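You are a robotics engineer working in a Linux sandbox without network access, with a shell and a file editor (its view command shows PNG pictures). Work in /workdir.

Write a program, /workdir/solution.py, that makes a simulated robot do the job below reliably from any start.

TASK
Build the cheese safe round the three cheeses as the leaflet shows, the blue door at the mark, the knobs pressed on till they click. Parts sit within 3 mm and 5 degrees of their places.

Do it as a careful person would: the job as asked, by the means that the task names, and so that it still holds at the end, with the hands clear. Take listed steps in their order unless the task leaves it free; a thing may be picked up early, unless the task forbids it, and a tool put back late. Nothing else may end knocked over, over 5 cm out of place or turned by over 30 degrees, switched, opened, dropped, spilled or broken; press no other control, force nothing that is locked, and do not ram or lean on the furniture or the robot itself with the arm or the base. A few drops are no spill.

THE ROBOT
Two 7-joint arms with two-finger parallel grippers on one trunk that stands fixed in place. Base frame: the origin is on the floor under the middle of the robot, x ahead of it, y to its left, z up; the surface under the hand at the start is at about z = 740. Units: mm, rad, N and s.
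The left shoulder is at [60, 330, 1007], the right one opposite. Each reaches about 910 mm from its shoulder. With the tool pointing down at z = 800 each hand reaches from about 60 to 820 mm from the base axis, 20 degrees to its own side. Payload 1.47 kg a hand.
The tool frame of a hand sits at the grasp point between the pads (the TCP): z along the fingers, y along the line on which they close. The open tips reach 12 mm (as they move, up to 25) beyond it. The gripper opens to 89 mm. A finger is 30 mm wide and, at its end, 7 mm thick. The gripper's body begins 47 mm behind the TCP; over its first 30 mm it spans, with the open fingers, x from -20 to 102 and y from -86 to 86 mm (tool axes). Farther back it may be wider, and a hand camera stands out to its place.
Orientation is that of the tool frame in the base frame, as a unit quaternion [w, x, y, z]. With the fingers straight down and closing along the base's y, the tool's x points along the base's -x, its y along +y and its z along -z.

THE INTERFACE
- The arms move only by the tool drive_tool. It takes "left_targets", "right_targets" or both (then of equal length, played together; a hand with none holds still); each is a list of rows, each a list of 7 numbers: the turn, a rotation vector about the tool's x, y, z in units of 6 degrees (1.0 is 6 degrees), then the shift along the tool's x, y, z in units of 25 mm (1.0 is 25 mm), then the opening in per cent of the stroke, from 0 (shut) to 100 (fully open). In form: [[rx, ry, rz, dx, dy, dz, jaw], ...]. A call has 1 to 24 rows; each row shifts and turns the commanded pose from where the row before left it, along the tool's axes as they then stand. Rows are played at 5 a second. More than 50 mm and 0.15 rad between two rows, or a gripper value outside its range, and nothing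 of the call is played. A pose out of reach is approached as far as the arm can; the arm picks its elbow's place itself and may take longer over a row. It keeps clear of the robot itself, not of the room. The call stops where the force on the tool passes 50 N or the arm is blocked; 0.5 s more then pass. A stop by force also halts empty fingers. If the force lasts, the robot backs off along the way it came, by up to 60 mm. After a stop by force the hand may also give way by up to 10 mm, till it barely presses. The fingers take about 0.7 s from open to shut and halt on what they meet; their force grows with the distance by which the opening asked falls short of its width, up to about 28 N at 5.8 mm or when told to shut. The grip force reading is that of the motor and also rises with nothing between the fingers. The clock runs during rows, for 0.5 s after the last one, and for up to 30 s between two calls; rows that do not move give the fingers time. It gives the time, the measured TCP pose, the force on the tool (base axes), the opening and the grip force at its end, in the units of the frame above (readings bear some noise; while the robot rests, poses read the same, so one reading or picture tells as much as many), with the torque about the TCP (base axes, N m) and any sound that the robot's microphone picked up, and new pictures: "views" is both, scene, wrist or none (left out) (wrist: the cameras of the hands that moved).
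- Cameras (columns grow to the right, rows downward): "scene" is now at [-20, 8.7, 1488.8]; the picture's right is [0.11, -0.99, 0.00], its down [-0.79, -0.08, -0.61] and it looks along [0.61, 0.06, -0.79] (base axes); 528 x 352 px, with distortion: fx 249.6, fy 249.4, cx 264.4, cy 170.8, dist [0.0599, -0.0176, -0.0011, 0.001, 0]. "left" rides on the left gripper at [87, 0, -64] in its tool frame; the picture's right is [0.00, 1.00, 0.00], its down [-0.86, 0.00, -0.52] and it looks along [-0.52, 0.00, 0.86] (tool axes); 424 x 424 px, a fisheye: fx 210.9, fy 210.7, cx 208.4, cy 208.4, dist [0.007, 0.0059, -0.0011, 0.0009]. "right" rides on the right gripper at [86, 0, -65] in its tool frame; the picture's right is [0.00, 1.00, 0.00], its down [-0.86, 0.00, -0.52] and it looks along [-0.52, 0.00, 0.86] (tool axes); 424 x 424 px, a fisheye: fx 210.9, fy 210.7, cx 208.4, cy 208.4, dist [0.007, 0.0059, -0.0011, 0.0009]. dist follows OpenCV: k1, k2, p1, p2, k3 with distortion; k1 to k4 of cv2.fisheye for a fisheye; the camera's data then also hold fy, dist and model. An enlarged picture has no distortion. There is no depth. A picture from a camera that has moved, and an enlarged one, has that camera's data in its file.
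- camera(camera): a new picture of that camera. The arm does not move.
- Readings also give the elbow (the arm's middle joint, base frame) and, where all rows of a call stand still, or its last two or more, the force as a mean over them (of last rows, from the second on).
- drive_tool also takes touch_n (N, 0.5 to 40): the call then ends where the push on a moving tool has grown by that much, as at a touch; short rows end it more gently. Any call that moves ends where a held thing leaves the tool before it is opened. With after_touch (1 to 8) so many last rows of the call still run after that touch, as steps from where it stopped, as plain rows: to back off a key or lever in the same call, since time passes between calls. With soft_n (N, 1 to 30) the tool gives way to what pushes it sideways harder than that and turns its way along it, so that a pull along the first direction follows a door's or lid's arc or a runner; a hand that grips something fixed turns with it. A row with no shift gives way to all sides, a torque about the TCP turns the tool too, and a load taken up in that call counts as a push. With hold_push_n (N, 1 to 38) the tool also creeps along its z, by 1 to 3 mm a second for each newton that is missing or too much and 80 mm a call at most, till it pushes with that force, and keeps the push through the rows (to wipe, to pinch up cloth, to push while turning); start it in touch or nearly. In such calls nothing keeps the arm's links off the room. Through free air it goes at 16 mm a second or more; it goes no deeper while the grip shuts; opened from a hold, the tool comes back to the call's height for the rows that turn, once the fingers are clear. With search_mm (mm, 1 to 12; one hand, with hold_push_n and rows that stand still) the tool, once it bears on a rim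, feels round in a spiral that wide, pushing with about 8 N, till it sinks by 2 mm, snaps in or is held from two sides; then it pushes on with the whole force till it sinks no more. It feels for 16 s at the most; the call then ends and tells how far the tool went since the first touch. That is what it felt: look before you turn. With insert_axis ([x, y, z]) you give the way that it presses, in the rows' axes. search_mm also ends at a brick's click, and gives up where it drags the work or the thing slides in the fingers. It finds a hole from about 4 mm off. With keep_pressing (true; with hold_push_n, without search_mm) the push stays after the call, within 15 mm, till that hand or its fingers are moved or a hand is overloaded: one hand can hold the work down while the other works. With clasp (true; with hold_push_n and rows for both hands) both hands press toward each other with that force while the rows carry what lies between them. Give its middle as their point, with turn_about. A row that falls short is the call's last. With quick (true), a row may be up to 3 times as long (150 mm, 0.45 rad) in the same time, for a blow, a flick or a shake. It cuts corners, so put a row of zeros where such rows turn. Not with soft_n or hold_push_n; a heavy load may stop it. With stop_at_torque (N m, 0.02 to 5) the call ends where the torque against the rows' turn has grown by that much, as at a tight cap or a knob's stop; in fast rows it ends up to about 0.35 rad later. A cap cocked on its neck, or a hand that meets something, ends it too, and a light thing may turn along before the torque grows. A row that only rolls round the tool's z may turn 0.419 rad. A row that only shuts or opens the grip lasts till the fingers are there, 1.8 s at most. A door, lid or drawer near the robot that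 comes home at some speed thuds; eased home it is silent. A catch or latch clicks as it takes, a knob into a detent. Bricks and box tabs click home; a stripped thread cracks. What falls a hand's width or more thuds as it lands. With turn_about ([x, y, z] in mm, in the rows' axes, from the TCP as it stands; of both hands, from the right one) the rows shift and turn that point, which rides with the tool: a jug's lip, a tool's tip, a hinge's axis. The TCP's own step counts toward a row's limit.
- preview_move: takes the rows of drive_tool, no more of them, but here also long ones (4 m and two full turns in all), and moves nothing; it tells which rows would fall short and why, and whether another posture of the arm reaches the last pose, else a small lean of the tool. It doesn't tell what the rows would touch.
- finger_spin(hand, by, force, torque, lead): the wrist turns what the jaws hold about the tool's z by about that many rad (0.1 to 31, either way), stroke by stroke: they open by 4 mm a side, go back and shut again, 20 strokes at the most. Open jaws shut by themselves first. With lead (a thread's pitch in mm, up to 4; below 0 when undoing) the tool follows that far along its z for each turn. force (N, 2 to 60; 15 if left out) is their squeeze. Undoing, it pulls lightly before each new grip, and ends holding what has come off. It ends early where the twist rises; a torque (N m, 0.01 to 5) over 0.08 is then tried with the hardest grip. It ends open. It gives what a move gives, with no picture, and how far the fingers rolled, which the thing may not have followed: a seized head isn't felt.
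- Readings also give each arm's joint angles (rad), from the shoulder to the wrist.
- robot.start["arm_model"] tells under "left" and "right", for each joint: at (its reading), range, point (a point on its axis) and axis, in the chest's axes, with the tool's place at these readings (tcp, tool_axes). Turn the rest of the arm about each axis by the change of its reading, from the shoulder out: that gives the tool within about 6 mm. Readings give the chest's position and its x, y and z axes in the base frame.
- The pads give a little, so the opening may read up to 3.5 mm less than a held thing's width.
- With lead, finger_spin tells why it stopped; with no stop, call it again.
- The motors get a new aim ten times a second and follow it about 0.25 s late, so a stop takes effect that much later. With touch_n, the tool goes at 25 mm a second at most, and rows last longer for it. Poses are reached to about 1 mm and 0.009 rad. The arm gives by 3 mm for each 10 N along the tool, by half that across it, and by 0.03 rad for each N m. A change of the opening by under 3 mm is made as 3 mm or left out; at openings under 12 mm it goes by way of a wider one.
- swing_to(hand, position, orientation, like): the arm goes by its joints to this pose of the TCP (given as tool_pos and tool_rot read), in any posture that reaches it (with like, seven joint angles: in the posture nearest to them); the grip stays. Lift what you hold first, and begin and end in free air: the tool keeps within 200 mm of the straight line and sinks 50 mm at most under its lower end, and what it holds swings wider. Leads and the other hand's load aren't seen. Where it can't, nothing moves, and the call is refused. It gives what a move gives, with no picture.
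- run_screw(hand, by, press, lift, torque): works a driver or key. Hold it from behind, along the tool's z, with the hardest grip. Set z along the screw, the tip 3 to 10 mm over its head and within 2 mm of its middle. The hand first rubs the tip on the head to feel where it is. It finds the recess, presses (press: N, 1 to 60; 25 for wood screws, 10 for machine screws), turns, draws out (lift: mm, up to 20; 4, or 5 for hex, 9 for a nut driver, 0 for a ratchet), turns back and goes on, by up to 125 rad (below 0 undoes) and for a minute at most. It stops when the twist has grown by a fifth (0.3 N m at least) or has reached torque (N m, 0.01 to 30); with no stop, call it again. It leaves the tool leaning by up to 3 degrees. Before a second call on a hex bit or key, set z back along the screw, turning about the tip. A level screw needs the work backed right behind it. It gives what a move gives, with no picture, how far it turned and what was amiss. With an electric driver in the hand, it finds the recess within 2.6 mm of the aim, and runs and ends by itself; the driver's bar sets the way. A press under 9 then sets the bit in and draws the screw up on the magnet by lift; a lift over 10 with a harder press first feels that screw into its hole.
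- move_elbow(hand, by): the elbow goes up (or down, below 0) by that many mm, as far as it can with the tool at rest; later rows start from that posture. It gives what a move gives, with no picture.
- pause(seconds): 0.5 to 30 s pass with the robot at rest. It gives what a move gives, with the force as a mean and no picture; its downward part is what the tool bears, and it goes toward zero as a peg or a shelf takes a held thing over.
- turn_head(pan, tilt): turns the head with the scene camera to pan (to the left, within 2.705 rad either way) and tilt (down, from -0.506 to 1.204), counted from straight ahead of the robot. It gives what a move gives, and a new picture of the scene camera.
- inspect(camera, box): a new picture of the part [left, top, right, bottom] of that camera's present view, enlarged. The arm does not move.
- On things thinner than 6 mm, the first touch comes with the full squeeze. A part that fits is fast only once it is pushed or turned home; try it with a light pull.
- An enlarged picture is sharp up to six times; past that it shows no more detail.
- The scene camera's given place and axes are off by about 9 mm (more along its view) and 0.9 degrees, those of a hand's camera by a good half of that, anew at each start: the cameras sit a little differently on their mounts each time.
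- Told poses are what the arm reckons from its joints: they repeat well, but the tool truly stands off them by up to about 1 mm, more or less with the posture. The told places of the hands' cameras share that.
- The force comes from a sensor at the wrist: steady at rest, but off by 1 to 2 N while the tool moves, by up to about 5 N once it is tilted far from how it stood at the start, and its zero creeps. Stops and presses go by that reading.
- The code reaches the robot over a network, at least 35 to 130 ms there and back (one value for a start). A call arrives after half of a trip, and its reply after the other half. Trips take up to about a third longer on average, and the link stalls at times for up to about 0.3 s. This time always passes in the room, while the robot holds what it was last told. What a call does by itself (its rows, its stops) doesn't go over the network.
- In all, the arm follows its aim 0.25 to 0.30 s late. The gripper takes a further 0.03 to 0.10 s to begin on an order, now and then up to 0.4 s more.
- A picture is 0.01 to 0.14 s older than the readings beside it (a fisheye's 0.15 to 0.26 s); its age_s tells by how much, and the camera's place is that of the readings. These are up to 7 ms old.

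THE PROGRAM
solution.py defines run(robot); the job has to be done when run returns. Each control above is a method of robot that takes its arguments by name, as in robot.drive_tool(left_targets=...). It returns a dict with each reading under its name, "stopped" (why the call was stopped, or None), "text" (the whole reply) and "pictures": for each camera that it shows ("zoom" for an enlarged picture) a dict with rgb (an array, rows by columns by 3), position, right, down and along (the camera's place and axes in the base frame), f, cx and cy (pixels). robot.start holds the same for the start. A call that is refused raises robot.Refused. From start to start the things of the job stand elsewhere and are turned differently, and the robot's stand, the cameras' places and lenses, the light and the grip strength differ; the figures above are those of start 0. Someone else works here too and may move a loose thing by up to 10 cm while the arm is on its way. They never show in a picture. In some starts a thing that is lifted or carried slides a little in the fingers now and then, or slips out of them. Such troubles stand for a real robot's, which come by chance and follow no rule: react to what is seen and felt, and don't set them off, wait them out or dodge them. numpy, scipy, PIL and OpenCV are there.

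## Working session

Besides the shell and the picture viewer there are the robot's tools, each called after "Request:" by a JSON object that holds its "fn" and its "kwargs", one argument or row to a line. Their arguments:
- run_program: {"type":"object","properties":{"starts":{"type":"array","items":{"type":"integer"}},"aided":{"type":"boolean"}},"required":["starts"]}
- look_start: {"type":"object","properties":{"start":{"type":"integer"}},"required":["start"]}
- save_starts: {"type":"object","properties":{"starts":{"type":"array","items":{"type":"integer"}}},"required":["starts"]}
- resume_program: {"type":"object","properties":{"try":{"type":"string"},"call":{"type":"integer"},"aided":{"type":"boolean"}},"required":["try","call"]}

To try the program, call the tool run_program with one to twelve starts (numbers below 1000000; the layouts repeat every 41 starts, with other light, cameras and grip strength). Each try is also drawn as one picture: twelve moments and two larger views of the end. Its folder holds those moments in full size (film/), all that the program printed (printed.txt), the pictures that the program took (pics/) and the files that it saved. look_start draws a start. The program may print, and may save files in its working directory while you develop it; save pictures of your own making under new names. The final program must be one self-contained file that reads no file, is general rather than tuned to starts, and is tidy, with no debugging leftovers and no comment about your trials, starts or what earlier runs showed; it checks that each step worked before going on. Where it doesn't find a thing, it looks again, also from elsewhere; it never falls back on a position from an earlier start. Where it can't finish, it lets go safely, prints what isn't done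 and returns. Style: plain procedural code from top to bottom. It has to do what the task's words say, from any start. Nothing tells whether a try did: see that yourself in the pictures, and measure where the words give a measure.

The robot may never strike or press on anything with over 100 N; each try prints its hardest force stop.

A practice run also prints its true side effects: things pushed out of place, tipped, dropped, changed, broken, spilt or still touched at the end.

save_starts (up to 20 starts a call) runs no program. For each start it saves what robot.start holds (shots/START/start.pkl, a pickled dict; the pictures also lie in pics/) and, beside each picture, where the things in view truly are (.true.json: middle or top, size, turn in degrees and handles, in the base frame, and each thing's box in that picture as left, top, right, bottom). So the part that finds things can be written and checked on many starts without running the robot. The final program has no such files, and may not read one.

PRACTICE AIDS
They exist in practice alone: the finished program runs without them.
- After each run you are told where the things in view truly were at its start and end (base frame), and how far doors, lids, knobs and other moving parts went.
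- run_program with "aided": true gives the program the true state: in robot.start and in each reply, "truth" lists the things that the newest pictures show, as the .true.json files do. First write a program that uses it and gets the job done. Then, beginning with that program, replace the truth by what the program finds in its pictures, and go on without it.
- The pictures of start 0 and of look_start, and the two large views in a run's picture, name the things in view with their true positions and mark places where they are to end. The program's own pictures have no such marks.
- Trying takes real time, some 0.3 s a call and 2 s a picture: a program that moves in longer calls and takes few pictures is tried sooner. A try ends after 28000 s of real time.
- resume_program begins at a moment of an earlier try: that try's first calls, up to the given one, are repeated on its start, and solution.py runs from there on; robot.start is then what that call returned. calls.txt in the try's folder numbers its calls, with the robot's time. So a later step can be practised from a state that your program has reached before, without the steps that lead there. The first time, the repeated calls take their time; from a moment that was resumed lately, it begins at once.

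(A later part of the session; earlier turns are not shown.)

```bash
cd /workdir; cat src/e_find.py
```

```text
# ---------------------------------------------------------------- finding things

def zoom(camera, eye, points):
    """An enlarged picture of the part of a camera's view that shows the points."""
    lens = link["lens", camera]
    size = np.array(lens["soft"].shape[1::-1], float)
    local = apply(inv(eye), points)
    flat = np.clip(local[:, :2] / np.maximum(local[:, 2:], 1.0), -1.3, 1.3)
    half = size * max(np.max(np.ptp(flat, axis=0) / size) / 2, (0.33 if camera in SHOULDER else 0.15) / size[1])
    window = (flat.min(0) + flat.max(0)) / 2 + half * np.array([[-1, -1], [1, -1], [1, 1], [-1, 1]])
    pixels = np.clip(project(lens, np.eye(4), np.c_[window, np.ones(4)]), 0, size)
    left, top = np.maximum(pixels[0], [pixels[3, 0], pixels[1, 1]])
    right, bottom = np.minimum(pixels[2], [pixels[1, 0], pixels[3, 1]])
    if min(right - left, bottom - top) < 20:
        return picture(call("camera", camera=camera)["pictures"][camera], camera)
    return picture(call("inspect", camera=camera, box=[left, top, right, bottom])["pictures"]["zoom"], camera)


def look(hand, points=None):
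    """A picture from a hand at rest: the whole view, or enlarged round the points."""
    call("pause", seconds=0.5)
    if points is None:
        return picture(call("camera", camera=hand)["pictures"][hand], hand)
    return zoom(hand, tool(hand) @ link["holder", hand] @ twist(mount[hand]), points)


def overview():
    """Pictures of the table from the head."""
    whole = link["head"] = picture(call("turn_head", pan=next(link["pans"]), tilt=0.85)["pictures"]["scene"], "scene")
    tiles = [lattice(xs, ys, [TABLE, TABLE + 60]) for xs in ((260, 610), (590, 980))
             for ys in ((-650, -210), (-230, 210), (190, 630))]
    return [whole] + [zoom("scene", eye_of(whole), tile) for tile in tiles]


def riders(name):
    return [other for other in things if seat.get(other) == name]


def relocate(name, pose):
    """Note a thing's new place; what stands in it goes along. Once the roof is on, it stands for the whole safe."""
    if name == "roof" and name in fitted:
        name, pose = "base", pose @ inv(things[name]) @ things["base"]
    for other in riders(name):
        things[other] = pose @ inv(things[name]) @ things[other]
    things[name] = pose


def pattern(name):
    """The coloured patches of a thing together with all that stands in it."""
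    others, kind = riders(name), kind_of(name)
    return (ON_WOOD if kind in ROUND and footing(name)[2, 3] > TABLE + 5 else PATCHES)[kind] + [
        (colour, 2 * weight / max(len(others), 4), np.round(apply(inv(things[name]) @ things[other], points)))
        for other in others for colour, weight, points in PATCHES[kind_of(other)] if weight > 0]


def loose(names):
    return [name for name in names if name in things and name not in seat]


def missing():
    held = [name for name, _ in load.values()]
    return [name for name in LARGE + CHEESES + KNOBS if name not in things and name not in held]


def find_edge(pics):
    xs, ys = np.arange(150.0, 700.0, 2.0), np.arange(-300.0, 301.0, 20.0)
    green = cv2.erode(plan_view(pics, "green", xs, ys, TABLE - 35), np.ones((7, 1), np.uint8)) > 0.7
    link["edge"] = theilslopes(xs[green.argmax(0)] - 6, ys, method="joint")[:2]


def forget(name):
    for other in riders(name) + [name]:
        del things[other]
        seat.pop(other, None)


def survey(pics):
    """Look in pictures for the things whose places are not known."""
    survey_roof(pics)
    for name in [name for name in missing() if name in LARGE]:
        things[name] = np.eye(4)
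        for other, place in RACKED.get(name, {}).items():
            things[other], seat[other] = place, name
        sweep = {"leaflet": 44, "post rack": 90}.get(name, 180)
        (score, pose), = spot(pics, pattern(name), TOP, np.arange(-sweep, sweep, 3) - 90)
        relocate(name, pose)
        if score < LEAST_SCORE[name]:
            forget(name)
    for kind in ROUND:
        wanted = [name for name in missing() if kind_of(name) == kind]
        if wanted:
            found = spot(pics, PATCHES[kind], TOP, count=len(wanted), known=all_but())
            things.update({name: pose for name, (score, pose) in zip(wanted, found) if score > LEAST_SCORE[kind]})
    survey_tops(pics)


def top_of_safe():
    return "roof" if "roof" in fitted else "base"


def survey_roof(pics):
    """Look for the fallen roof near where it fell: on the table, and on the posts."""
    if "roof" in fallen and "roof" not in things:
        (x, y), yaws = link["fell"][:2, 3], yaw_of(link["fell"]) + np.arange(-45, 46, 3)
        score, pose = max((spot(pics, PATCHES["roof"], (x - 180, x + 180, y - 180, y + 180), yaws, z=z)[0]
                           for z in (TABLE, TABLE + BASE_TOP + POST_TOP + 10)), key=lambda found: found[0])
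        if score > 0.5:
            things["roof"] = pose


def survey_tops(pics):
    """Look for fallen cheeses and knobs on the roof and on the open base."""
    for holder, name in itertools.product(sorted({"roof", top_of_safe()}), sorted(fallen)):
        if holder in things and kind_of(name) in ROUND and name not in things:
            (x, y, z), solid = things[holder][:3, 3], SOLIDS[holder][0]
            found = spot(pics, ON_WOOD[kind_of(name)], (x - 145, x + 145, y - 145, y + 145), count=5,
                         z=z + solid[1, 2], known=all_but())
            found = [pose for score, pose in found if score > 0.5 and distance_to(pose[:3, 3], [(things[holder], solid)]) < 1]
            if found:
                things[name] = found[0]


def fit_large(pics, name):
    """Fit a large thing close to where it is thought to be, and round about if that suits better."""
    home, best, most = things[name], things[name], 0.0
    for x, y in itertools.product((0, -11, 11), repeat=2):
        pose = frame(x, y) @ home
        for span in (7, 2):
            relocate(name, pose)
            pose, share = fit(pics, name, pose, [span, span, 0, 0, 0, 0.7 * span], [span, span, 0.5, 0.1, 0.1, 2],
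                              others=all_but(name) + carried())
            pose = upright(pose, home[2, 3])
        if share > most + 0.03:
            best, most = pose, share
        if most > 0.8:
            break
    relocate(name, home)
    return best, most


def refine(pics, name):
    """Better the place of a large thing by its edges in the head's enlarged pictures."""
    pose, share = fit_large(pics[1:], name)
    if share > 0.6:
        relocate(name, pose)


def follow(pics, name):
    """Look whether a thing has been moved a little way, and note where to. Tells whether it has."""
    (x, y, z), yaw, known = footing(name)[:3, 3], yaw_of(footing(name)), all_but(name, *riders(name))
    yaws = [yaw] if kind_of(name) in ROUND else yaw + np.arange(-45, 46, 3)
    (stays, _), = spot(pics, pattern(name), (x - 3, x + 3, y - 3, y + 3), [yaw], z=z, known=known)
    (score, pose), = spot(pics, pattern(name), (x - 135, x + 135, y - 135, y + 135), yaws, z=z, known=known)
    if score < max(LEAST_SCORE[kind_of(name)], stays + 0.1):
        return False
    relocate(name, pose)
    return True


def on_table(points):
    """How far points lie behind the table's front edge."""
    return points[..., 0] - np.polyval(link["edge"], points[..., 1])


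def adjust(camera, pics, poses, spread, base_known):
    """Find the error of a camera's place, and with it the base's place, from the base's edges in its pictures.
    `spread` is what the camera's shift, its turn and the arm's own error in each view may amount to."""
    scale = np.r_[np.repeat(spread[:2], 3), np.full(3, 0.01 if base_known else 1e3), np.full(3 * len(pics), spread[2])]
    matches = [edge_matches(pic, pose, *outline(pic, "base", pose, EDGES["base"], []), 2, True)
               for pic, pose in zip(pics, poses)]

    def misses(values):
        base = things["base"] @ frame(values[6], values[7], 0, values[8])
        eyes = [frame(*error) @ pic["told"] @ twist(values[:6]) for pic, error in zip(pics, values[9:].reshape(-1, 3))]
        pixels = np.concatenate([((project(pic, eye, apply(base, points)) - found) * normals).sum(1)
                                 for pic, eye, (points, found, normals) in zip(pics, eyes, matches)])
        return np.r_[pixels / (1 + (pixels / 0.5) ** 2) ** 0.25, values / scale]

    solved = least_squares(misses, np.r_[mount[camera], np.zeros(len(scale) - 6)], x_scale="jac")
    mount[camera] = solved.x[:6]
    relocate("base", things["base"] @ frame(solved.x[6], solved.x[7], 0, solved.x[8]))
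    return max(np.median(np.abs(solved.fun)) / 0.6, np.abs(solved.x[9:]).max() / 2.5) < 1


def corners_of(solids, margin):
    return np.vstack([apply(pose, lattice(*(solid + [[-margin], [margin]]).T)) for pose, solid in solids])


def carried():
    return [(tool(hand) @ held, solid) for hand, (name, held) in load.items() for solid in SOLIDS[kind_of(name)]]


def fit_base(pics, pose, depth, others=()):
    """Lay the base on pictures from a camera whose place is not yet known: it may be nearer or farther by `depth`."""
    way = (eye_of(pics[0]) - pose)[:3, 3]
    return max((fit(pics, "base", frame(*way / np.linalg.norm(way) * nearer) @ pose, [9, 9, 0, 0, 0, 4], [9, 9, 9, 1, 1, 4],
                    others=others) for nearer in np.linspace(-depth, depth, 9)), key=lambda found: found[1])


def calibrate(hand):
    """Look at the base from four sides to learn how the hand's camera sits."""
    pics, poses = [], []
    for turn, aside in ((-85, 0), (-25, 70), (25, -70), (85, 0)):
        facing = heading(hand, grip(*things["base"][:3, 3]))
        view = frame(*things["base"][:2, 3], 0, facing) @ grip(-10, aside, TABLE + 245, turn)
        travel(hand, within_reach(hand, view, 15))
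        pic = look(hand, corners_of(solids_of(["base"]), 20))
        x, y = things["base"][:2, 3]
        (_, pose), = spot([pic], PATCHES["base"], (x - 130, x + 130, y - 130, y + 130), TURNS)
        pose, share = fit_base([pic], pose, 22, all_but("base"))
        if share < 0.7:
            raise Trouble("the %s camera does not see the base" % hand)
        if apart(pose, things["base"]) > 20:
            relocate("base", upright(pose, TABLE))
        pics.append(pic)
        poses.append(pose)
    relocate("base", upright(poses[-1], TABLE))
    if not adjust(hand, pics, poses, (5.0, 0.35, 0.5), False):
        mount[hand] = np.zeros(6)
        raise Trouble("the views of the base do not agree")


def register_head(pics):
    """Learn how the head's camera sits from the base, whose place is known."""
    mount["scene"] = np.zeros(6)
    (_, pose), = spot(pics, PATCHES["base"], TOP, TURNS)
    tiles = [pic for pic in pics[1:] if len(outline(pic, "base", pose, EDGES["base"], [])[0]) > 40]
    pose, _ = fit_base(tiles, pose, 52)
    for _ in range(2):
        adjust("scene", tiles, [pose] * len(tiles), (10.0, 0.7, 0.01), True)
        pose, share = fit(tiles, "base", things["base"], [2, 2, 0, 0, 0, 1], [3, 3, 3, 1, 1, 1])
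    if share < 0.8:
        raise Trouble("the head does not see the base plainly")


def recognise_round(pic, name, others):
    """Measure a cheese or knob, whether it stands or has toppled."""
    kind, (x, y, z) = kind_of(name), footing(name)[:3, 3]
    (score, foot), = spot([pic], pattern(name), (x - 15, x + 15, y - 15, y + 15), [yaw_of(footing(name))], 1, 1.5, z, others)
    span, best, most = 0.65 * ROUND[kind][2][0], None, 0.7
    for lean in LEANS[kind]:
        rest, turning = resting(kind, lean), 0 < lean < 180
        for turn in range(0, 360, 30) if turning else (0,):
            start = foot @ frame(yaw=turn) @ rest
            pose, share = fit([pic], kind, start, [span, span, 0, 0, 0, 18 * turning],
                              [4, 4, 2, turning, turning, 18 * turning], others=others, pivot=inv(rest))
            if share > most + 0.03 * turning:
                best, most = raised(pose, start[2, 3] - pose[2, 3]), share
        if lean == 0 and most > 0.84:
            break
    return best if score > 0.5 * LEAST_SCORE[kind] else None


def recognise_fallen_roof(pic, others):
    """Measure the roof where it may lie flat, on the tips of the pins, or askew on something."""
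    level = upright(things["roof"], TABLE + (BASE_TOP + POST_TOP) * (things["roof"][2, 3] > TABLE + 100))
    starts = [level, raised(level, PIN_TOP - POST_TOP)] + [level @ twist([0, 0, 11, x, y, 0]) for x, y, _ in circle(0, 0, 7, 0, 8)]
    for span in (16, 5):
        found = sorted((fit([pic], "roof", start, [span, span, 0, 0, 0, span / 3], [span, span, 6, 3, 3, 2], others=others)
                        for start in starts), key=lambda one: -one[1])
        starts = [pose for pose, _ in found[:3]]
    return starts[0] if found[0][1] > 0.6 else None


def recognise_racked(pic, name, others):
    """Measure a post or sheet in its rack. A sheet may lean to either side of its slot."""
    kind, place = kind_of(name), things[seat[name]] @ RACKED[seat[name]][name]
    if kind == "post":
        pose, share = fit([pic], kind, place, [3, 3, 0, 0, 0, 2], others=others)
        return turned_by_grooves(pic, pose) if share > 0.4 else None
    found = [fit([pic], kind, place @ twist([0, 0, 0, lean, 0, 0]), [1, 4, 0, 0, 0, 2], others=others) for lean in (0, 2.7, -2.7)]
    pose, share = max(found, key=lambda one: one[1] - 0.02 * lean_of(one[0]))
    return pose if share > 0.55 else None


def recognise(pic, name):
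    """Measure a thing close to where it is thought to be. Gives its pose, or None."""
    kind, others = kind_of(name), all_but(name) + carried()
    if kind in ROUND:
        return recognise_round(pic, name, others)
    if name == "roof" and name in fallen:
        return recognise_fallen_roof(pic, others)
    if seat.get(name) in RACKED:
        return recognise_racked(pic, name, others)
    if kind in HELD_EDGES:
        pose, share = fit([pic], kind, things[name], [3, 3, 0, 0, 0, 3], edges=HELD_EDGES[kind], others=others)
    else:
        pose, share = fit_large([pic], name)
    return pose if share > 0.55 else None


def locate(hand, name, pic=None):
    """Look at a thing from the hand. Tells whether it is where it was thought to be; if not, notes where it went."""
    if seat.get(name) in RACKED and not locate(hand, seat[name]):
        return False
    points = corners_of(solids_of([name]), 18)
    points[:, 2] = np.maximum(points[:, 2], points[:, 2].max() - 60)
    pic, before = pic or look(hand, points), things[name]
    pose = recognise(pic, name)
    if pose is not None:
        turned = np.linalg.norm(untwist(inv(before) @ pose)[3:])
        near = apart(pose, before) < 18 + 12 * (kind_of(name) in ROUND) and turned < 20
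        relocate(name, pose)
        return near
    if not (name == "roof" and name in fallen) and follow([look(hand)], seat.get(name, name)):
        return False
    if name in fallen or (kind_of(name) in ROUND and name not in seat):
        forget(name)
    raise Trouble("the %s is not where it was" % kind_of(name))


def fit_load(hand, pic, held, span, slack):
    """Lay the held thing on a picture, first across the jaws and then between them. Gives its pose in the
    tool's axes and its merit: the share of its edges that was found, less a little for having slid,
    most of all sideways."""
    name, before = load[hand]
    kind, pose = kind_of(name), tool(hand) @ held
    free = np.array([1, 1, 1, 1, kind not in ROUND, 1])
    across = np.array([0, 1, 0, 1, 0, 1])
    for wide, near in ((span * across, slack * across), (span * free * (1 - across), slack * free)):
        pose, share = fit([pic], kind, pose, wide, near, HELD_EDGES.get(kind), all_but(), inv(held))
    slide = untwist(inv(tool(hand)) @ pose @ inv(before))
    way = tool(hand)[:3, :3] @ slide[:3]
    return inv(tool(hand)) @ pose, share - 0.003 * (abs(way[2]) + 3 * np.hypot(*way[:2]) + abs(slide[4]))


def search_load(hand, pic, slack):
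    """Find the held thing in a picture, wherever in the jaws it may have slid."""
    name, held = load[hand]
    depths, tips = ((0, 10), (0,)) if kind_of(name) in ROUND else ((0, 12, 24), (0, -8, 8, -16, 16))
    starts = [twist([x, 0, z, 0, tip, 0]) @ held for x in (0, -10, 10) for z in depths for tip in tips]
    for count in (6, 2, 1):
        found = sorted((fit_load(hand, pic, start, [6, 0, 7, 0, 5, 0], slack) for start in starts), key=lambda one: -one[1])
        starts = [pose for pose, _ in found[:count]]
    if found[0][1] < 0.45:
        raise Trouble("the %s is not seen in the fingers" % kind_of(name))
    load[hand] = name, starts[0]


def edge_on(hand):
    """Whether the hand holds a sheet by its faces, so that its camera sees only the edge, which tells little."""
    name, held = load[hand]
    return kind_of(name) in ("panel", "door") and not by_ends(name, inv(held))


def measure_load(hand):
    """See how the held thing lies in the fingers now."""
    name, held = load[hand]
    pic = look(hand, corners_of(carried(), 12))
    if edge_on(hand):
        load[hand] = name, fit_load(hand, pic, held, [0, 2, 0, 0, 0, 0], [0.5, 1, 0, 0.5, 0, 0.7])[0]
    else:
        search_load(hand, pic, [2, 1, 2, 0.5, 2, 0.7])
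    link["hanging"] = force(hand)[2]


def wake(robot):
    link.update({"robot": robot, "now": dict(robot.start), "heard": "", "at work": "right", "bound for": (None, None),
                 "pans": itertools.cycle((0.0, 0.1, -0.1))})
    for camera, raw in robot.start["pictures"].items():
        link["lens", camera], mount[camera] = picture(raw, camera), np.zeros(6)
    for hand in SHOULDER:
        link["holder", hand], jaw[hand] = inv(tool(hand)) @ link["lens", hand]["told"], STROKE
```

```bash
cd /workdir; cat src/f_plan.py
```

```text
# ---------------------------------------------------------------- planning

def pinch(low, width, yaw=0.0, tilt=0.0, x=0.0, y=0.0):
    """Tool pose that holds a thing of some width with the lowest corner of the fingers at the height `low`."""
    lean = np.radians(tilt)
    return grip(x, y, low + 15 * abs(np.sin(lean)) + 8 * np.cos(lean), yaw, tilt) @ frame(z=8 - finger_reach(width))


# For each kind: its width in the jaws, their opening round it, how far the empty hand stays above its grip,
# how far it is lifted to come free, and how high it is held over its place.
HANDLING = {"cheese": (50, 68, 48, 25, 80), "post": (24, 42, 72, 30, 46), "panel": (6, 22, 52, 32, 160),
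            "roof": (14, 40, 40, 20, 32), "knob": (19, 42, 40, 20, 40), "door": (14, 32, 48, 32, 168)}
LIGHT_GRIP = {"knob": 17.0}   # the opening asked for; fingers that are told to shut would flick a sliding knob away
SAME_TURNS = {"cheese": range(0, 360, 15), "knob": range(0, 360, 15), "panel": (0, 180), "door": (0, 180),
              "post": (0,), "roof": (0,)}

# Grasps as (cost, tool pose). Deep ones come cheapest, since a thing may slide in the fingers.
GRIPS = {
    "cheese": [(abs(tilt) / 8, pinch(6, 50, 0, tilt)) for tilt in (0, 12, -12, 24)],
    "post": [(abs(tilt) / 6, pinch(POST_TOP - 39, 24, yaw, tilt)) for yaw in (0, 90, 180, 270) for tilt in (0, 12, -12)],
    "panel": [(abs(tilt) / 5 + x / 15 + (38 - depth) / 4, pinch(PANEL_TOP - depth, 6, 0, tilt, x)) for depth in (38, 30, 20)
              for tilt, x in ((0, 0), (7, 0), (-7, 0), (-14, 10), (0, 46), (-7, 42), (-14, 36), (-21, 35))],
    "roof": [(abs(tilt) / 6, pinch(ROOF_TOP + 1.5, 14, yaw, tilt)) for yaw in (0, 180) for tilt in (0, 10, -10, 20)],
    "knob": [(abs(tilt) / 6 + x / 2, pinch(2.5, 19, 0, tilt, x))
             for tilt, x in ((0, 0), (12, 0), (-12, 0), (24, 0), (-24, 0), (36, 0), (-12, 9))],
    "door": [(abs(tilt) / 6 + (36 - depth) / 2, pinch(DOOR_TOP - depth, 14, 0, tilt))
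             for depth in (36, 29) for tilt in (0, 8, -8, 16, 24)]
    + [(16 + abs(tilt) / 8, pinch(DOOR_FRAME + 1.5, 2 * HALF_BLOCK, 90, tilt)) for tilt in (0, 8, 16, 24, -8, -16)],
}

# Grasps for a toppled cheese or knob whose top leans toward +x. The first can right it; the others only move it.
LYING_GRIPS = {
    "cheese": [(0, pinch(17.5, 50, 0, -15, -1))]
    + [(6 + abs(tilt) / 6, pinch(15, 50, yaw, tilt)) for yaw in (0, 180) for tilt in (0, 15, -15, 30)],
    "knob": [(0, pinch(2, 19, 0, -15, 6))]
    + [(6 + abs(tilt) / 6 + abs(x) / 6, frame(yaw=yaw) @ pinch(2, 19, 0, tilt, x)) for yaw in (0, 90, 180, 270)
       for tilt, x in ((0, 0), (15, 0), (-15, 0), (30, 0), (0, 9), (0, -9), (-12, 9))],
}

# The base is slid by the walls of two rings, or by the wall of one: (cost, width, tool pose).
SLIDING_GRIPS = [(0, 27, pinch(BASE_TOP + 0.8, 27, yaw + flip, 0, x, y))
                 for x, y, yaw in ((0, -31.5, 90), (18.2, 0, 30), (-18.2, 0, 150)) for flip in (0, 180)] + [
    (2, 7, frame(x, y, 0, outward + turn) @ pinch(BASE_TOP + 0.8, 7, flip, 0, 0, 27.5))
    for (x, y), outward in zip(RINGS, (0, 120, -120)) for turn in (-80, -40, 0, 40, 80) for flip in (0, 180)]

PLACES = {
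    "cheese": [frame(x, y, BASE_TOP) for x, y in RINGS],
    "post": [frame(x, y, BASE_TOP, yaw) for x, y, yaw in CORNERS],
    "panel": [frame(80, 0, BASE_TOP, 90), frame(0, 80, BASE_TOP), frame(-80, 0, BASE_TOP, 90)],
    "roof": [frame(z=BASE_TOP + POST_TOP)],
    "knob": [frame(1.05 * x, 1.05 * y, BASE_TOP + POST_TOP + ROOF_TOP) for x, y, _ in CORNERS],
    "door": [frame(0, -80, BASE_TOP)],
}
HANDS = {"cheese": ("right", "left"), "post": ("left",), "panel": ("left",), "roof": ("right",),
         "knob": ("right", "left"), "door": ("left",)}
BARRED = 100.0


def by_ends(kind, grasp):
    return kind == "door" and abs(grasp[0, 1]) > 0.7


def handling(kind, grasp):
    """A door that stands too far off to be taken by its faces is taken by the ends of its block, with wider jaws."""
    return (2 * HALF_BLOCK, 70, 36) + HANDLING[kind][3:] if by_ends(kind, grasp) else HANDLING[kind]


def strain(hand, poses):
    """How ill tool poses suit an arm: near 0 if they are easy, BARRED if they cannot be taken."""
    spare, turn = spare_reach(hand, poses), np.abs(wrist_turn(hand, poses))
    return 3 * ramp(spare, 35, 5) + (turn / 140) ** 2 + 6 * ramp(turn, 140, 165) + BARRED * ((spare < 5) | (turn > 165))


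def best_pose(hand, poses, lift, width, solids):
    """The cheapest (cost, pose) of some tool poses, from each of which the hand has to rise by `lift`."""
    body, best = hand_points(width), (BARRED, poses[0])
    costs = [strain(hand, raised(pose, lift)) + abs(wrap(yaw_of(pose) - yaw_of(tool(hand)))) / 200 for pose in poses]
    for index in np.argsort(costs):
        if costs[index] < best[0]:
            room = room_for(body, poses[index], solids)
            best = min(best, (costs[index] + 4 * ramp(room, 16, 2) + BARRED * (room < 2), poses[index]),
                       key=lambda option: option[0])
    return best


def best_hold(hand, kind, pose, grasp, lift, solids):
    """The cheapest (cost, tool pose) that holds a thing of some kind standing at `pose` by a given grasp."""
    turns = SAME_TURNS[kind] if abs(pose[2, 2]) > 0.9 else (0,)
    return best_pose(hand, [pose @ frame(yaw=turn) @ grasp for turn in turns], lift, handling(kind, grasp)[1], solids)


def best_delivery(hand, names, goal, grasp):
    """The cheapest (cost, tool pose) to set one of some like things at its goal. With the door, the fingers may meet the roof."""
    kind = kind_of(names[0])
    return best_hold(hand, kind, goal, grasp, HANDLING[kind][4], all_but(*names, *["roof"] * (kind == "door")))


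def choose_grasp(names, goal, hands):
    """The cheapest (cost, hand, name, tool pose) to take one of some like things and set it at the goal."""
    kind, best = kind_of(names[0]), (BARRED, None, None, None)
    for hand, (cost, grasp) in itertools.product(hands, (LYING_GRIPS if lying(names[0]) else GRIPS)[kind]):
        cost, grasp = cost + 2.0 * (hand != link["at work"]), inv(things[names[0]]) @ footing(names[0]) @ grasp
        if cost < best[0] and goal is not None:
            cost += best_delivery(hand, names, goal, grasp)[0]
        for name in names:
            if cost < best[0]:
                more, pose = best_hold(hand, kind, things[name], grasp, handling(kind, grasp)[2], all_but(name))
                best = min(best, (cost + more + apart(pose, tool(hand)) / 300, hand, name, pose), key=lambda option: option[0])
    return best


def base_room(poses, solids):
    """How far the base stays from the solids at each of some poses."""
    own = lattice([-105, 105], [-105, 105], [5]) @ poses[:, :3, :3].transpose(0, 2, 1) + poses[:, None, :3, 3]
    theirs = (corners_of(solids, 0) * [1, 1, 0] + [0, 0, TABLE + 15] - poses[:, None, :3, 3]) @ poses[:, :3, :3]
    return np.minimum(distance_to(own, solids).min(1), distance_to(theirs, [(np.eye(4), SOLIDS["base"][0])]).min(1))


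def slide_path(site, solids):
    """The (room, poses) of the roomiest of a few ways for the base to a site."""
    base, shares = things["base"], np.linspace(0, 1, 37)
    (x, y, _), turn = base[:3, 3], wrap(yaw_of(site) - yaw_of(base))
    best = (-np.inf, [base])
    for sideways, turning in itertools.product((1, 0.6, 1.7), (1, 0.5, 2.2)):
        path = [frame(x + (site[0, 3] - x) * share, y + (site[1, 3] - y) * share ** sideways, TABLE,
                      yaw_of(base) + turn * share ** turning) for share in shares]
        rooms = base_room(np.array(path), solids)
        room = 20.0 if rooms.min() > rooms[0] - 1 else min(rooms.min(), 20.0)
        best = max(best, (room, path[::3]), key=lambda option: option[0])
        if room > min(19, rooms[-1] - 1):
            break
    return best


def in_the_way(path):
    """The cheeses and knobs that the base would run into, and the knobs that would end too close to it."""
    swept = [(pose, SOLIDS["base"][0]) for pose in path]
    gap = {name: distance_to(raised(things[name], 15)[:3, 3], swept[1:]) for name in loose(CHEESES + KNOBS)}
    return [name for name in gap if (len(path) > 1 and gap[name] < (36 if name in CHEESES else 20))
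            or (name in KNOBS and distance_to(raised(things[name], 15)[:3, 3], swept[-1:]) < 85)]


def sliding_grip(path):
    """The cheapest (cost, hand, width, grasp) by which a hand can slide the base along a path."""
    solids = all_but("base", *CHEESES, *KNOBS)
    options = sorted(((cost + strain(hand, np.array(path) @ grasp).max() + 2.0 * (hand == "left"), hand, width, grasp)
                      for hand in SHOULDER for cost, width, grasp in SLIDING_GRIPS
                      if np.abs(np.diff(wrist_turn(hand, np.array(path) @ grasp))).max() < 90),
                     key=lambda option: option[0])
    for cost, hand, width, grasp in options:
        body = hand_points(width + 20)
        if cost < BARRED and all(room_for(body, pose @ grasp, solids) > 10 for pose in path[::2]):
            return cost, hand, width, grasp
    return BARRED, None, None, None


def site_strain(sites):
    """How hard it would be to build on the base at each of some poses."""
    total = 0.0
    for kind in ("post", "panel", "roof", "knob", "door"):
        for place in PLACES[kind]:
            over, costs = sites @ raised(place, HANDLING[kind][4]), []
            for hand, (cost, grasp) in itertools.product(HANDS[kind], GRIPS[kind]):
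                grasps = np.array([frame(yaw=turn) @ grasp for turn in SAME_TURNS[kind][::3 if kind == "knob" else 1]])
                if kind in things:
                    cost += strain(hand, raised(things[kind] @ grasps, handling(kind, grasp)[2])).min()
                costs += [cost + strain(hand, over @ turned) for turned in grasps]
            total += (0.3 if kind in ("post", "knob") else 1.0) * np.min(costs, axis=0)
    return total


def choose_site():
    """Where to build: the path of the base to a place that both hands reach well, as short as may be."""
    base, fixed = things["base"], solids_of(["post rack", "panel rack", "roof", "leaflet"])
    spots = lattice(np.arange(420, 660, 10), np.arange(-180, 180, 10), [0])
    yaws = [yaw_of(base)] + [yaw for yaw in range(-180, 180, 15) if abs(wrap(yaw - yaw_of(base))) < 120]
    sites = np.tile(np.array([frame(z=TABLE, yaw=yaw) for yaw in yaws]), (len(spots), 1, 1, 1))
    sites[..., :2, 3] = spots[:, None, :2]
    sites = np.concatenate([[base], sites.reshape(-1, 4, 4)])
    corners = lattice([-105, 105], [-105, 105], [0]) @ sites[:, :3, :3].transpose(0, 2, 1) + sites[:, None, :3, 3]
    room, inside = base_room(sites, fixed), on_table(corners).min(1)
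    usable = (room > 8) & (inside > -10)
    usable[0] = True
    sites, room, inside = sites[usable], room[usable], inside[usable]
    costs = (site_strain(sites) + 4 * ramp(room, 35, 8) + 5 * ramp(inside, 20, -10)
             + np.linalg.norm(sites[:, :2, 3] - base[:2, 3], axis=1) / 100 + np.abs(wrap(yaw_of(sites) - yaw_of(base))) / 40)
    stuck = {name for name in loose(CHEESES + KNOBS) if choose_grasp([name], None, ("right",))[1] is None}
    best = (np.inf, [base])
    for index in np.argsort(costs)[:600]:
        if costs[index] >= best[0]:
            break
        room, path = slide_path(sites[index], fixed) if index else (20.0, [base])
        blockers = in_the_way(path)
        cost = costs[index] + 6 * ramp(room, 18, 2) + 0.8 * len(blockers) + 20 * len(stuck.intersection(blockers))
        if cost < best[0] and room > 4:
            best = min(best, (cost + (2 + 0.3 * sliding_grip(path)[0] if index else 0), path), key=lambda option: option[0])
    return best[1]


def free_place(hand, name, near, path):
    """A good place on the table for a cheese or knob: close to a pose, and off the path of the base."""
    points = lattice(np.arange(300, 720, 12), np.arange(-120, 560, 12) * np.sign(SHOULDER[hand][1]), [TABLE + 5])
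    room = np.min([distance_to(points, all_but(name, *CHEESES, *KNOBS)) - 20, on_table(points) - 40,
                   distance_to(points, solids_of([other for other in loose(CHEESES + KNOBS) if other != name])),
                   distance_to(points, [(pose, SOLIDS["base"][0]) for pose in path]) - 30], axis=0)
    far = np.linalg.norm(points[:, :2] - SHOULDER[hand][:2], axis=1)
    cost = np.linalg.norm(points[:, :2] - near[:2, 3], axis=1) + 20 * np.maximum(60 - room, 0) + 5 * np.maximum(far - 620, 0)
    return frame(*points[cost.argmin(), :2], TABLE)
```

```bash
cd /workdir; cat src/g_steps.py
```

```text
# ---------------------------------------------------------------- handling

def take_turn(hand):
    """Let one hand work, with the other out of its way and its camera measured."""
    if link["at work"] != hand or twisted(hand):
        park(link["at work"])
    link["at work"] = hand
    if not mount[hand].any():
        calibrate(hand)


def hover(hand, pose, height):
    travel(hand, within_reach(hand, raised(pose, height), 4.0))


def take(hand, name, grasp):
    """Grip a thing whose place is known, and lift it free."""
    width, wide, above, free, _ = handling(kind_of(name), grasp)
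    pose = things[name] @ grasp
    travel(hand, raised(pose, above))
    if drive(hand, [pose], 5.0, touch_n=6.0):
        early = tool(hand)[2, 3] - pose[2, 3]
        rise(hand, above - early if early > 6 else 2.5)
        if early > 6:
            raise Trouble("the fingers met something on their way to the %s" % kind_of(name))
    set_jaw(hand, LIGHT_GRIP.get(kind_of(name), 0.0))
    if empty(hand, kind_of(name)) or opening(hand) > width + 3.0:
        let_go(hand, wide, above)
        raise Trouble("the fingers missed the %s" % kind_of(name))
    held = inv(tool(hand)) @ things[name]
    held[1, 3] = inv(grasp)[1, 3]
    load[hand], link["taken from"] = (name, held), (things.pop(name), seat.pop(name, None))
    link.setdefault(("home", name), link["taken from"])
    fallen.discard(name)
    if rise(hand, free, 10.0):
        raise Trouble("the %s does not come free" % kind_of(name))


def pick_up(names, goal, hands):
    """Take one of some like things, by a grasp that suits its goal. One that has toppled is first stood up."""
    if not names:
        raise Trouble("a part is not to be found")
    for _ in range(9):
        toppled = [name for name in names if lying(name)][:1]
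        _, hand, name, pose = choose_grasp(toppled, None, SHOULDER) if toppled else choose_grasp(names, goal, hands)
        if hand is None:
            raise Trouble("no hand can take a %s to its place" % kind_of(names[0]))
        grasp = inv(things[name]) @ pose
        jaw[hand], above = handling(kind_of(name), grasp)[1:3]
        take_turn(hand)
        hover(hand, things[name] @ grasp, max(above, 170) if name == "roof" else above)
        if locate(hand, name):
            take(hand, name, grasp)
            if not toppled:
                return hand
            stand_up(hand)
    raise Trouble("the %s does not stay in place" % kind_of(name))


def stand_up(hand):
    """Take the held cheese or knob, which had toppled, to a free place and tip it toward upright there.
    If the grasp does not allow that, lay it down so that it can be taken better."""
    name, held = load[hand]
    kind, lean = kind_of(name), lean_of(link["taken from"][0])
    width, wide = HANDLING[kind][:2]
    place = free_place(hand, name, tool(hand), [things["base"]])
    facing, tipped = place @ frame(yaw=heading(hand, grip(*place[:3, 3]))), pinch(2, width, 0, 63)
    righting = lean_of(tipped @ held) < lean - 70
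    hold, turns = (tipped, (60, -60, 90, -90, 120, -120)) if righting else (resting(kind, lean) @ inv(held), (0, 40, -40, 80, -80))
    cost, pose = best_pose(hand, [facing @ frame(yaw=turn) @ hold for turn in turns], 30, wide, all_but())
    if cost >= BARRED:
        raise Trouble("there is no room to stand the %s up" % kind)
    hover(hand, pose, 30)
    rise(hand, -36, 3.0, touch_n=3.0)
    release(hand, upright(pose @ held, TABLE) if righting else pose @ held)


def let_go(hand, wide, above):
    load.pop(hand, None)
    set_jaw(hand, wide)
    hold = within_reach(hand, raised(tool(hand), above), 2.0)
    drive(hand, [hold], 20.0)


def release(hand, pose, holder=None):
    """Leave the held thing standing at a pose."""
    name, held = load[hand]
    things[name] = pose
    if holder:
        seat[name] = holder
    let_go(hand, *handling(kind_of(name), inv(held))[1:3])
    return name


def settle(hand, goal, point=(0, 0, 0), within=(0.6, 0.6, 1.0)):
    """Bring the held thing to a pose, so that one point of it is true within some mm along the thing's axes."""
    held = load[hand][1]
    drive(hand, [goal @ inv(held)], 15.0)
    for _ in range(7):
        miss = apply(goal, point) - apply(tool(hand) @ held, point)
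        if (np.abs(miss @ goal[:3, :3]) < within).all():
            break
        drive(hand, [frame(*miss) @ tool(hand)])


def lower(hand, goal, touch):
    """Lower the held thing till it bears. Tells how far above its goal it stays."""
    held = load[hand][1]
    rise(hand, goal[2, 3] - 4.0 - (tool(hand) @ held)[2, 3], 4.0, touch_n=touch)
    return (tool(hand) @ held)[2, 3] - goal[2, 3]


def set_in(hand, goal, clear, touch, point=(0, 0, 0), holder="base"):
    """Lower the held thing into its place from `clear` mm above it. Where it bears too early, try round about."""
    for x, y in ((0, 0), (0, 0), (2, 0), (-2, 0), (0, 2), (0, -2)):
        settle(hand, raised(goal @ frame(x, y), clear), point)
        height = lower(hand, goal, touch)
        if height < 3.5:
            return release(hand, goal, holder)
        rise(hand, max(clear - height, 0.0) + 5.0)
        measure_load(hand)
    raise Trouble("the %s does not go into its place" % kind_of(load[hand][0]))


def present(hand, pose):
    """Hold a sheet near a pose, turned so that the head sees its face, and see from there how it hangs."""
    if not edge_on(hand):
        return
    head, grasp = eye_of(link["head"]), inv(load[hand][1])
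    way = (head - pose)[:3, 3] / np.linalg.norm((head - pose)[:3, 3])
    turned = [pose @ frame(yaw=turn) for turn in (0, 12, -12, 24, -24, 36, -36)]
    hover(hand, max(turned, key=lambda at: min(abs(way @ at[:3, 1]), 0.35) - (abs(wrist_turn(hand, at @ grasp)) > 150)) @ grasp, 20)
    call("pause", seconds=0.5)
    search_load(hand, zoom("scene", head, corners_of(carried(), 25)), [1.5, 1, 1.5, 0.5, 1.5, 0.5])
    name, held = load[hand]
    risen = (tool(hand) @ (held - inv(grasp)))[2, 3]   # nothing slides upward: a small rise is the camera's error
    load[hand] = name, inv(tool(hand)) @ raised(tool(hand) @ held, -np.clip(risen, 0.0, 4.0))


def keep_low(hand, pose):
    """Carry a knob close over the table to the foot of the safe, well behind the table's edge, to lift it only there.
    If it fell from a height, it would roll far."""
    start, body, safe = tool(hand), body_of(hand), solids_of(["base"] + riders("base"))
    if load[hand][0] not in KNOBS or start[2, 3] > TABLE + 100:
        return
    feet = [frame(*offset) @ pose for radius in (80, 110, 150, 200, 260)
            for offset in circle(0, 0, radius, start[2, 3] - pose[2, 3], 24)]
    for foot in sorted(feet, key=lambda at: apart(at, pose) + 1.5 * max(150 - on_table(at[:3, 3]), 0)):
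        if (strain(hand, foot) < BARRED and room_for(body, foot, all_but()) > 20
                and all(room_for(body, step, safe) > 20 for step in crossing(hand, start, foot))):
            return travel(hand, foot)


def bring(hand, place, inward=0.0):
    """Carry the held thing over a place on the base, or some mm inward of it, and see how it hangs.
    Gives the place, turned as the thing will stand in it."""
    name, held = load[hand]
    cost, pose = best_delivery(hand, [name], things["base"] @ place, inv(held))
    if cost >= BARRED:
        raise Trouble("the %s hand cannot bring the %s to its place" % (hand, kind_of(name)))
    waiting = frame(*things["base"][:3, :2] @ place[:2, 3] * -inward / 80) @ raised(pose @ held, HANDLING[kind_of(name)][4])
    present(hand, waiting)
    keep_low(hand, waiting @ inv(held))
    hover(hand, waiting @ inv(load[hand][1]), 0)
    measure_load(hand)
    return inv(things["base"]) @ pose @ held


def sight(hand, name, place, points):
    """Measure the base or the roof in a picture of some points round a place. Gives the picture."""
    pic = look(hand, apply(things["base"] @ place, points))
    if not locate(hand, name, pic):
        raise Trouble("the %s has moved" % name)
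    return pic


def set_down(hand, goal, holder=None):
    """Stand the held thing on the table or in its rack."""
    name, held = load[hand]
    goal = best_hold(hand, kind_of(name), goal, inv(held), 40, all_but(holder))[1] @ held
    present(hand, raised(goal, 60))
    hover(hand, goal @ inv(load[hand][1]), 45)
    measure_load(hand)
    if holder != "panel rack":
        return set_in(hand, goal, HANDLING[kind_of(name)][3], 4.0, holder=holder)
    thread(hand, raised(goal, 22), 73.5)
    lower(hand, goal, 8.0)
    return release(hand, goal, holder)


def slide_base(path):
    """Pinch the base from above and slide it along a path."""
    _, hand, width, grasp = sliding_grip(path)
    if hand is None:
        raise Trouble("no hand can slide the base")
    if width < 10:   # held by a single wall, the base may swing: it is only drawn a little nearer
        path = path[:2] + [pose for pose in path[2:]
                           if apart(pose, path[0]) < 55 and abs(wrap(yaw_of(pose) - yaw_of(path[0]))) < 15]
    take_turn(hand)
    jaw[hand] = width + 22.0
    hover(hand, things["base"] @ grasp, 120)
    if not locate(hand, "base"):
        return
    pose = things["base"] @ grasp
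    travel(hand, raised(pose, 16))
    if drive(hand, [raised(pose, 3)], 4.0, touch_n=5.0):
        raise Trouble("the fingers met something on their way to the base")
    set_jaw(hand, width + 7.0)
    rise(hand, -8, 1.0, touch_n=3.0)
    rise(hand, 1.0 + finger_reach(width) - finger_reach(opening(hand)))
    set_jaw(hand, 0.0)
    if abs(opening(hand) - width) < 4:
        grasp = inv(things["base"]) @ tool(hand)
        for pose in path[1:]:
            if drive(hand, [pose @ grasp], 12.0, touch_n=20.0):
                break
        relocate("base", upright(tool(hand) @ inv(grasp), TABLE))
    let_go(hand, width + 12.0, 30)
    hover(hand, grip(*things["base"][:3, 3], yaw_of(tool(hand))), 220)
    locate(hand, "base")


def put_cheese(hand, place):
    place = bring(hand, place)
    sight(hand, "base", place, lattice([-110, 110], [-110, 110], [0]))
    set_in(hand, things["base"] @ place, 9, 4.0)


def put_post(hand, place):
    place = bring(hand, place)
    sight(hand, "base", place, lattice([-40, 90], [-40, 90], [0]))
    goal = things["base"] @ place
    name = set_in(hand, goal, TENON + 4, 8.0, (0, 0, -TENON))
    if not locate(hand, name) or apart(things[name], goal) > 3:
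        raise Trouble("the post does not stand in its socket")


def post_at(pose):
    return min(POSTS, key=lambda name: apart(things[name], pose) if seat.get(name) == "base" else np.inf)


def mouth_of(goal):
    """The pose midway between the tops of the two grooves that take a sheet, and how far they lie from it."""
    ends = []
    for side in (-1, 1):
        grooves = apply(things[post_at(goal @ frame(80 * side))], [(7, 0, POST_TOP), (0, 7, POST_TOP)])
        ends.append(min(grooves, key=lambda groove: np.linalg.norm(groove - goal[:3, 3])))
    way = ends[1] - ends[0]
    return frame(*(ends[0] + way / 2), np.degrees(np.arctan2(way[1], way[0]))), np.linalg.norm(way) / 2


def dip(hand, depth):
    """Feel whether the held thing goes down freely by some mm. If it bears, it is taken back up."""
    start = tool(hand)
    if not rise(hand, -depth, 2.0, touch_n=4.0) and force(hand)[2] - link["hanging"] < 1.5:
        return True
    rise(hand, start[2, 3] - tool(hand)[2, 3])
    if force(hand)[2] - link["hanging"] > 2.5:
        raise Trouble("the %s hangs lower than it seemed" % kind_of(load[hand][0]))
    measure_load(hand)
    return False


def thread(hand, mouth, half):
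    """Set the lower corners of the held sheet into their grooves, one after the other."""
    side = max((-1, 1), key=lambda end: spare_reach(hand, mouth @ pitch(2.5 * end) @ inv(load[hand][1])))
    first, second = frame(side * HALF_PANEL), frame(-side * HALF_PANEL)
    for inset, across in ((2, 0), (3, 0.8), (3, -0.8), (3, 1.6), (3, -1.6), (3.5, 0)):
        corner = mouth @ frame(side * (half - inset), across, 1.5)
        settle(hand, corner @ pitch(2.5 * side) @ inv(first), first[:3, 3], (0.7, 0.35, 0.8))
        if dip(hand, 4.5):
            break
    else:
        raise Trouble("the first corner does not find its groove")
    for nudge, swerve in ((0.2, 0), (1.2, 0), (0.8, 0.8), (0.8, -0.8), (0.8, 1.6), (0.8, -1.6), (2.2, 0)):
        corner = mouth @ frame(side * (half + nudge - 2 * HALF_PANEL), across + swerve, 1.5)
        settle(hand, corner @ twist([0, 0, 0, 0, 2.0 * side, -side * swerve * 0.4]) @ inv(second), second[:3, 3], (0.5, 0.35, 0.8))
        if dip(hand, 4.5):
            return
    raise Trouble("the second corner does not find its groove")


def lowest(hand):
    return apply(tool(hand), hand_points(opening(hand)))[:, 2].min()


def slide_home(hand, mouth, half):
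    """Thread the held sheet into its grooves and slide it down to the base, or till the fingers reach the roof."""
    thread(hand, mouth, half)
    goal, held = mouth @ frame(z=-POST_TOP), load[hand][1]
    drive(hand, [raised(mouth, -8) @ inv(held)], 4.0)
    short = max(POST_TOP + ROOF_TOP + (tool(hand) @ held)[2, 3] - lowest(hand), 0.0) * ("roof" in fitted)
    if force(hand)[2] - link["hanging"] > 3.0 or not -3.0 < lower(hand, goal, 12.0) - short < 6.0:
        raise Trouble("the %s does not go down its grooves" % kind_of(load[hand][0]))
    name = release(hand, goal, "base")
    if recognise(look(hand), name) is None:
        raise Trouble("the %s does not stand in its grooves" % kind_of(name))


def put_panel(hand, place):
    place = bring(hand, place, 45.0)
    pic = sight(hand, "base", place, lattice([-105, 105], [-25, 25], [0, POST_TOP]))
    for side in (-80, 80):
        locate(hand, post_at(things["base"] @ place @ frame(side)), pic)
    mouth, half = mouth_of(things["base"] @ place)
    drive(hand, [raised(mouth, 12) @ inv(load[hand][1])], 20.0)
    slide_home(hand, mouth, half)


def inspect_safe(hand):
    """Measure the base and its posts from above with the empty hand."""
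    take_turn(hand)
    for _ in range(3):
        middle = things["base"][:3, 3]
        hover(hand, grip(*middle, heading(hand, grip(*middle))) @ frame(-20), 290)
        pic = look(hand, corners_of(solids_of(["base"] + riders("base")), 10))
        if locate(hand, "base", pic):
            break
    for name in POSTS:
        pose = recognise(pic, name)
        things[name] = things[name] if pose is None else pose


def put_roof(hand, place):
    bring(hand, place)
    pins = np.array([apply(things[post_at(things["base"] @ corner)], (*PIN, 0)) for corner in PLACES["post"]])
    way = pins[1] + pins[2] - pins[0] - pins[3] + np.cross(pins[2] + pins[3] - pins[0] - pins[1], [0, 0, 1])
    goal = frame(*pins.mean(0), np.degrees(np.arctan2(way[1], way[0]))) @ frame(z=POST_TOP)
    set_in(hand, goal, PIN_TOP - POST_TOP + 4, 10.0)
    hover(hand, tool(hand), 130)
    locate(hand, "roof")


def put_knob(hand, place):
    place = bring(hand, place)
    sight(hand, "roof", place, lattice([-60, 60], [-60, 60], [0]))
    set_in(hand, things["base"] @ place, 14, 4.0)


def press(name):
    """Press a knob with the shut finger tips till it clicks."""
    hand = link["at work"]
    if apart(tool(hand), things[name]) > 40:
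        hover(hand, best_hold(hand, "knob", things[name], GRIPS["knob"][0][1], 40, all_but(name))[1], 60)
        if not locate(hand, "roof"):
            raise Trouble("the safe has moved")
    top = tool(hand)
    top[:3, 3] = raised(things[name], KNOB_TOP)[:3, 3]
    top = top @ frame(z=-finger_reach(0.0))
    drive(hand, [raised(top, 12)])
    set_jaw(hand, 0.0)
    link["heard"] = ""
    for push in (18.0, 26.0, 34.0):
        rise(hand, -60.0, 3.0, touch_n=push)
        drive(hand, [raised(top, 12)], 10.0)
        if "snap" in link["heard"] or "click" in link["heard"]:
            return
    raise Trouble("the knob does not click")


def put_door(hand, place):
    place = bring(hand, place)
    sight(hand, "roof", place, lattice([-105, 105], [-30, 30], [POST_TOP]))
    slot = things["base"] @ place @ frame(z=POST_TOP + ROOF_TOP)
    drive(hand, [raised(slot, 12) @ inv(load[hand][1])], 20.0)
    thread(hand, slot, 73.5)
    slide_home(hand, *mouth_of(things["base"] @ place))
    set_jaw(hand, 0.0)
    rise(hand, things["door"][2, 3] + DOOR_TOP - 5.0 - lowest(hand), 4.0, touch_n=6.0)
    proud = lowest(hand) - things["door"][2, 3] - DOOR_TOP
    rise(hand, 40.0)
    if abs(proud) > 3.5:
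        raise Trouble("the door does not stand on the base")
```

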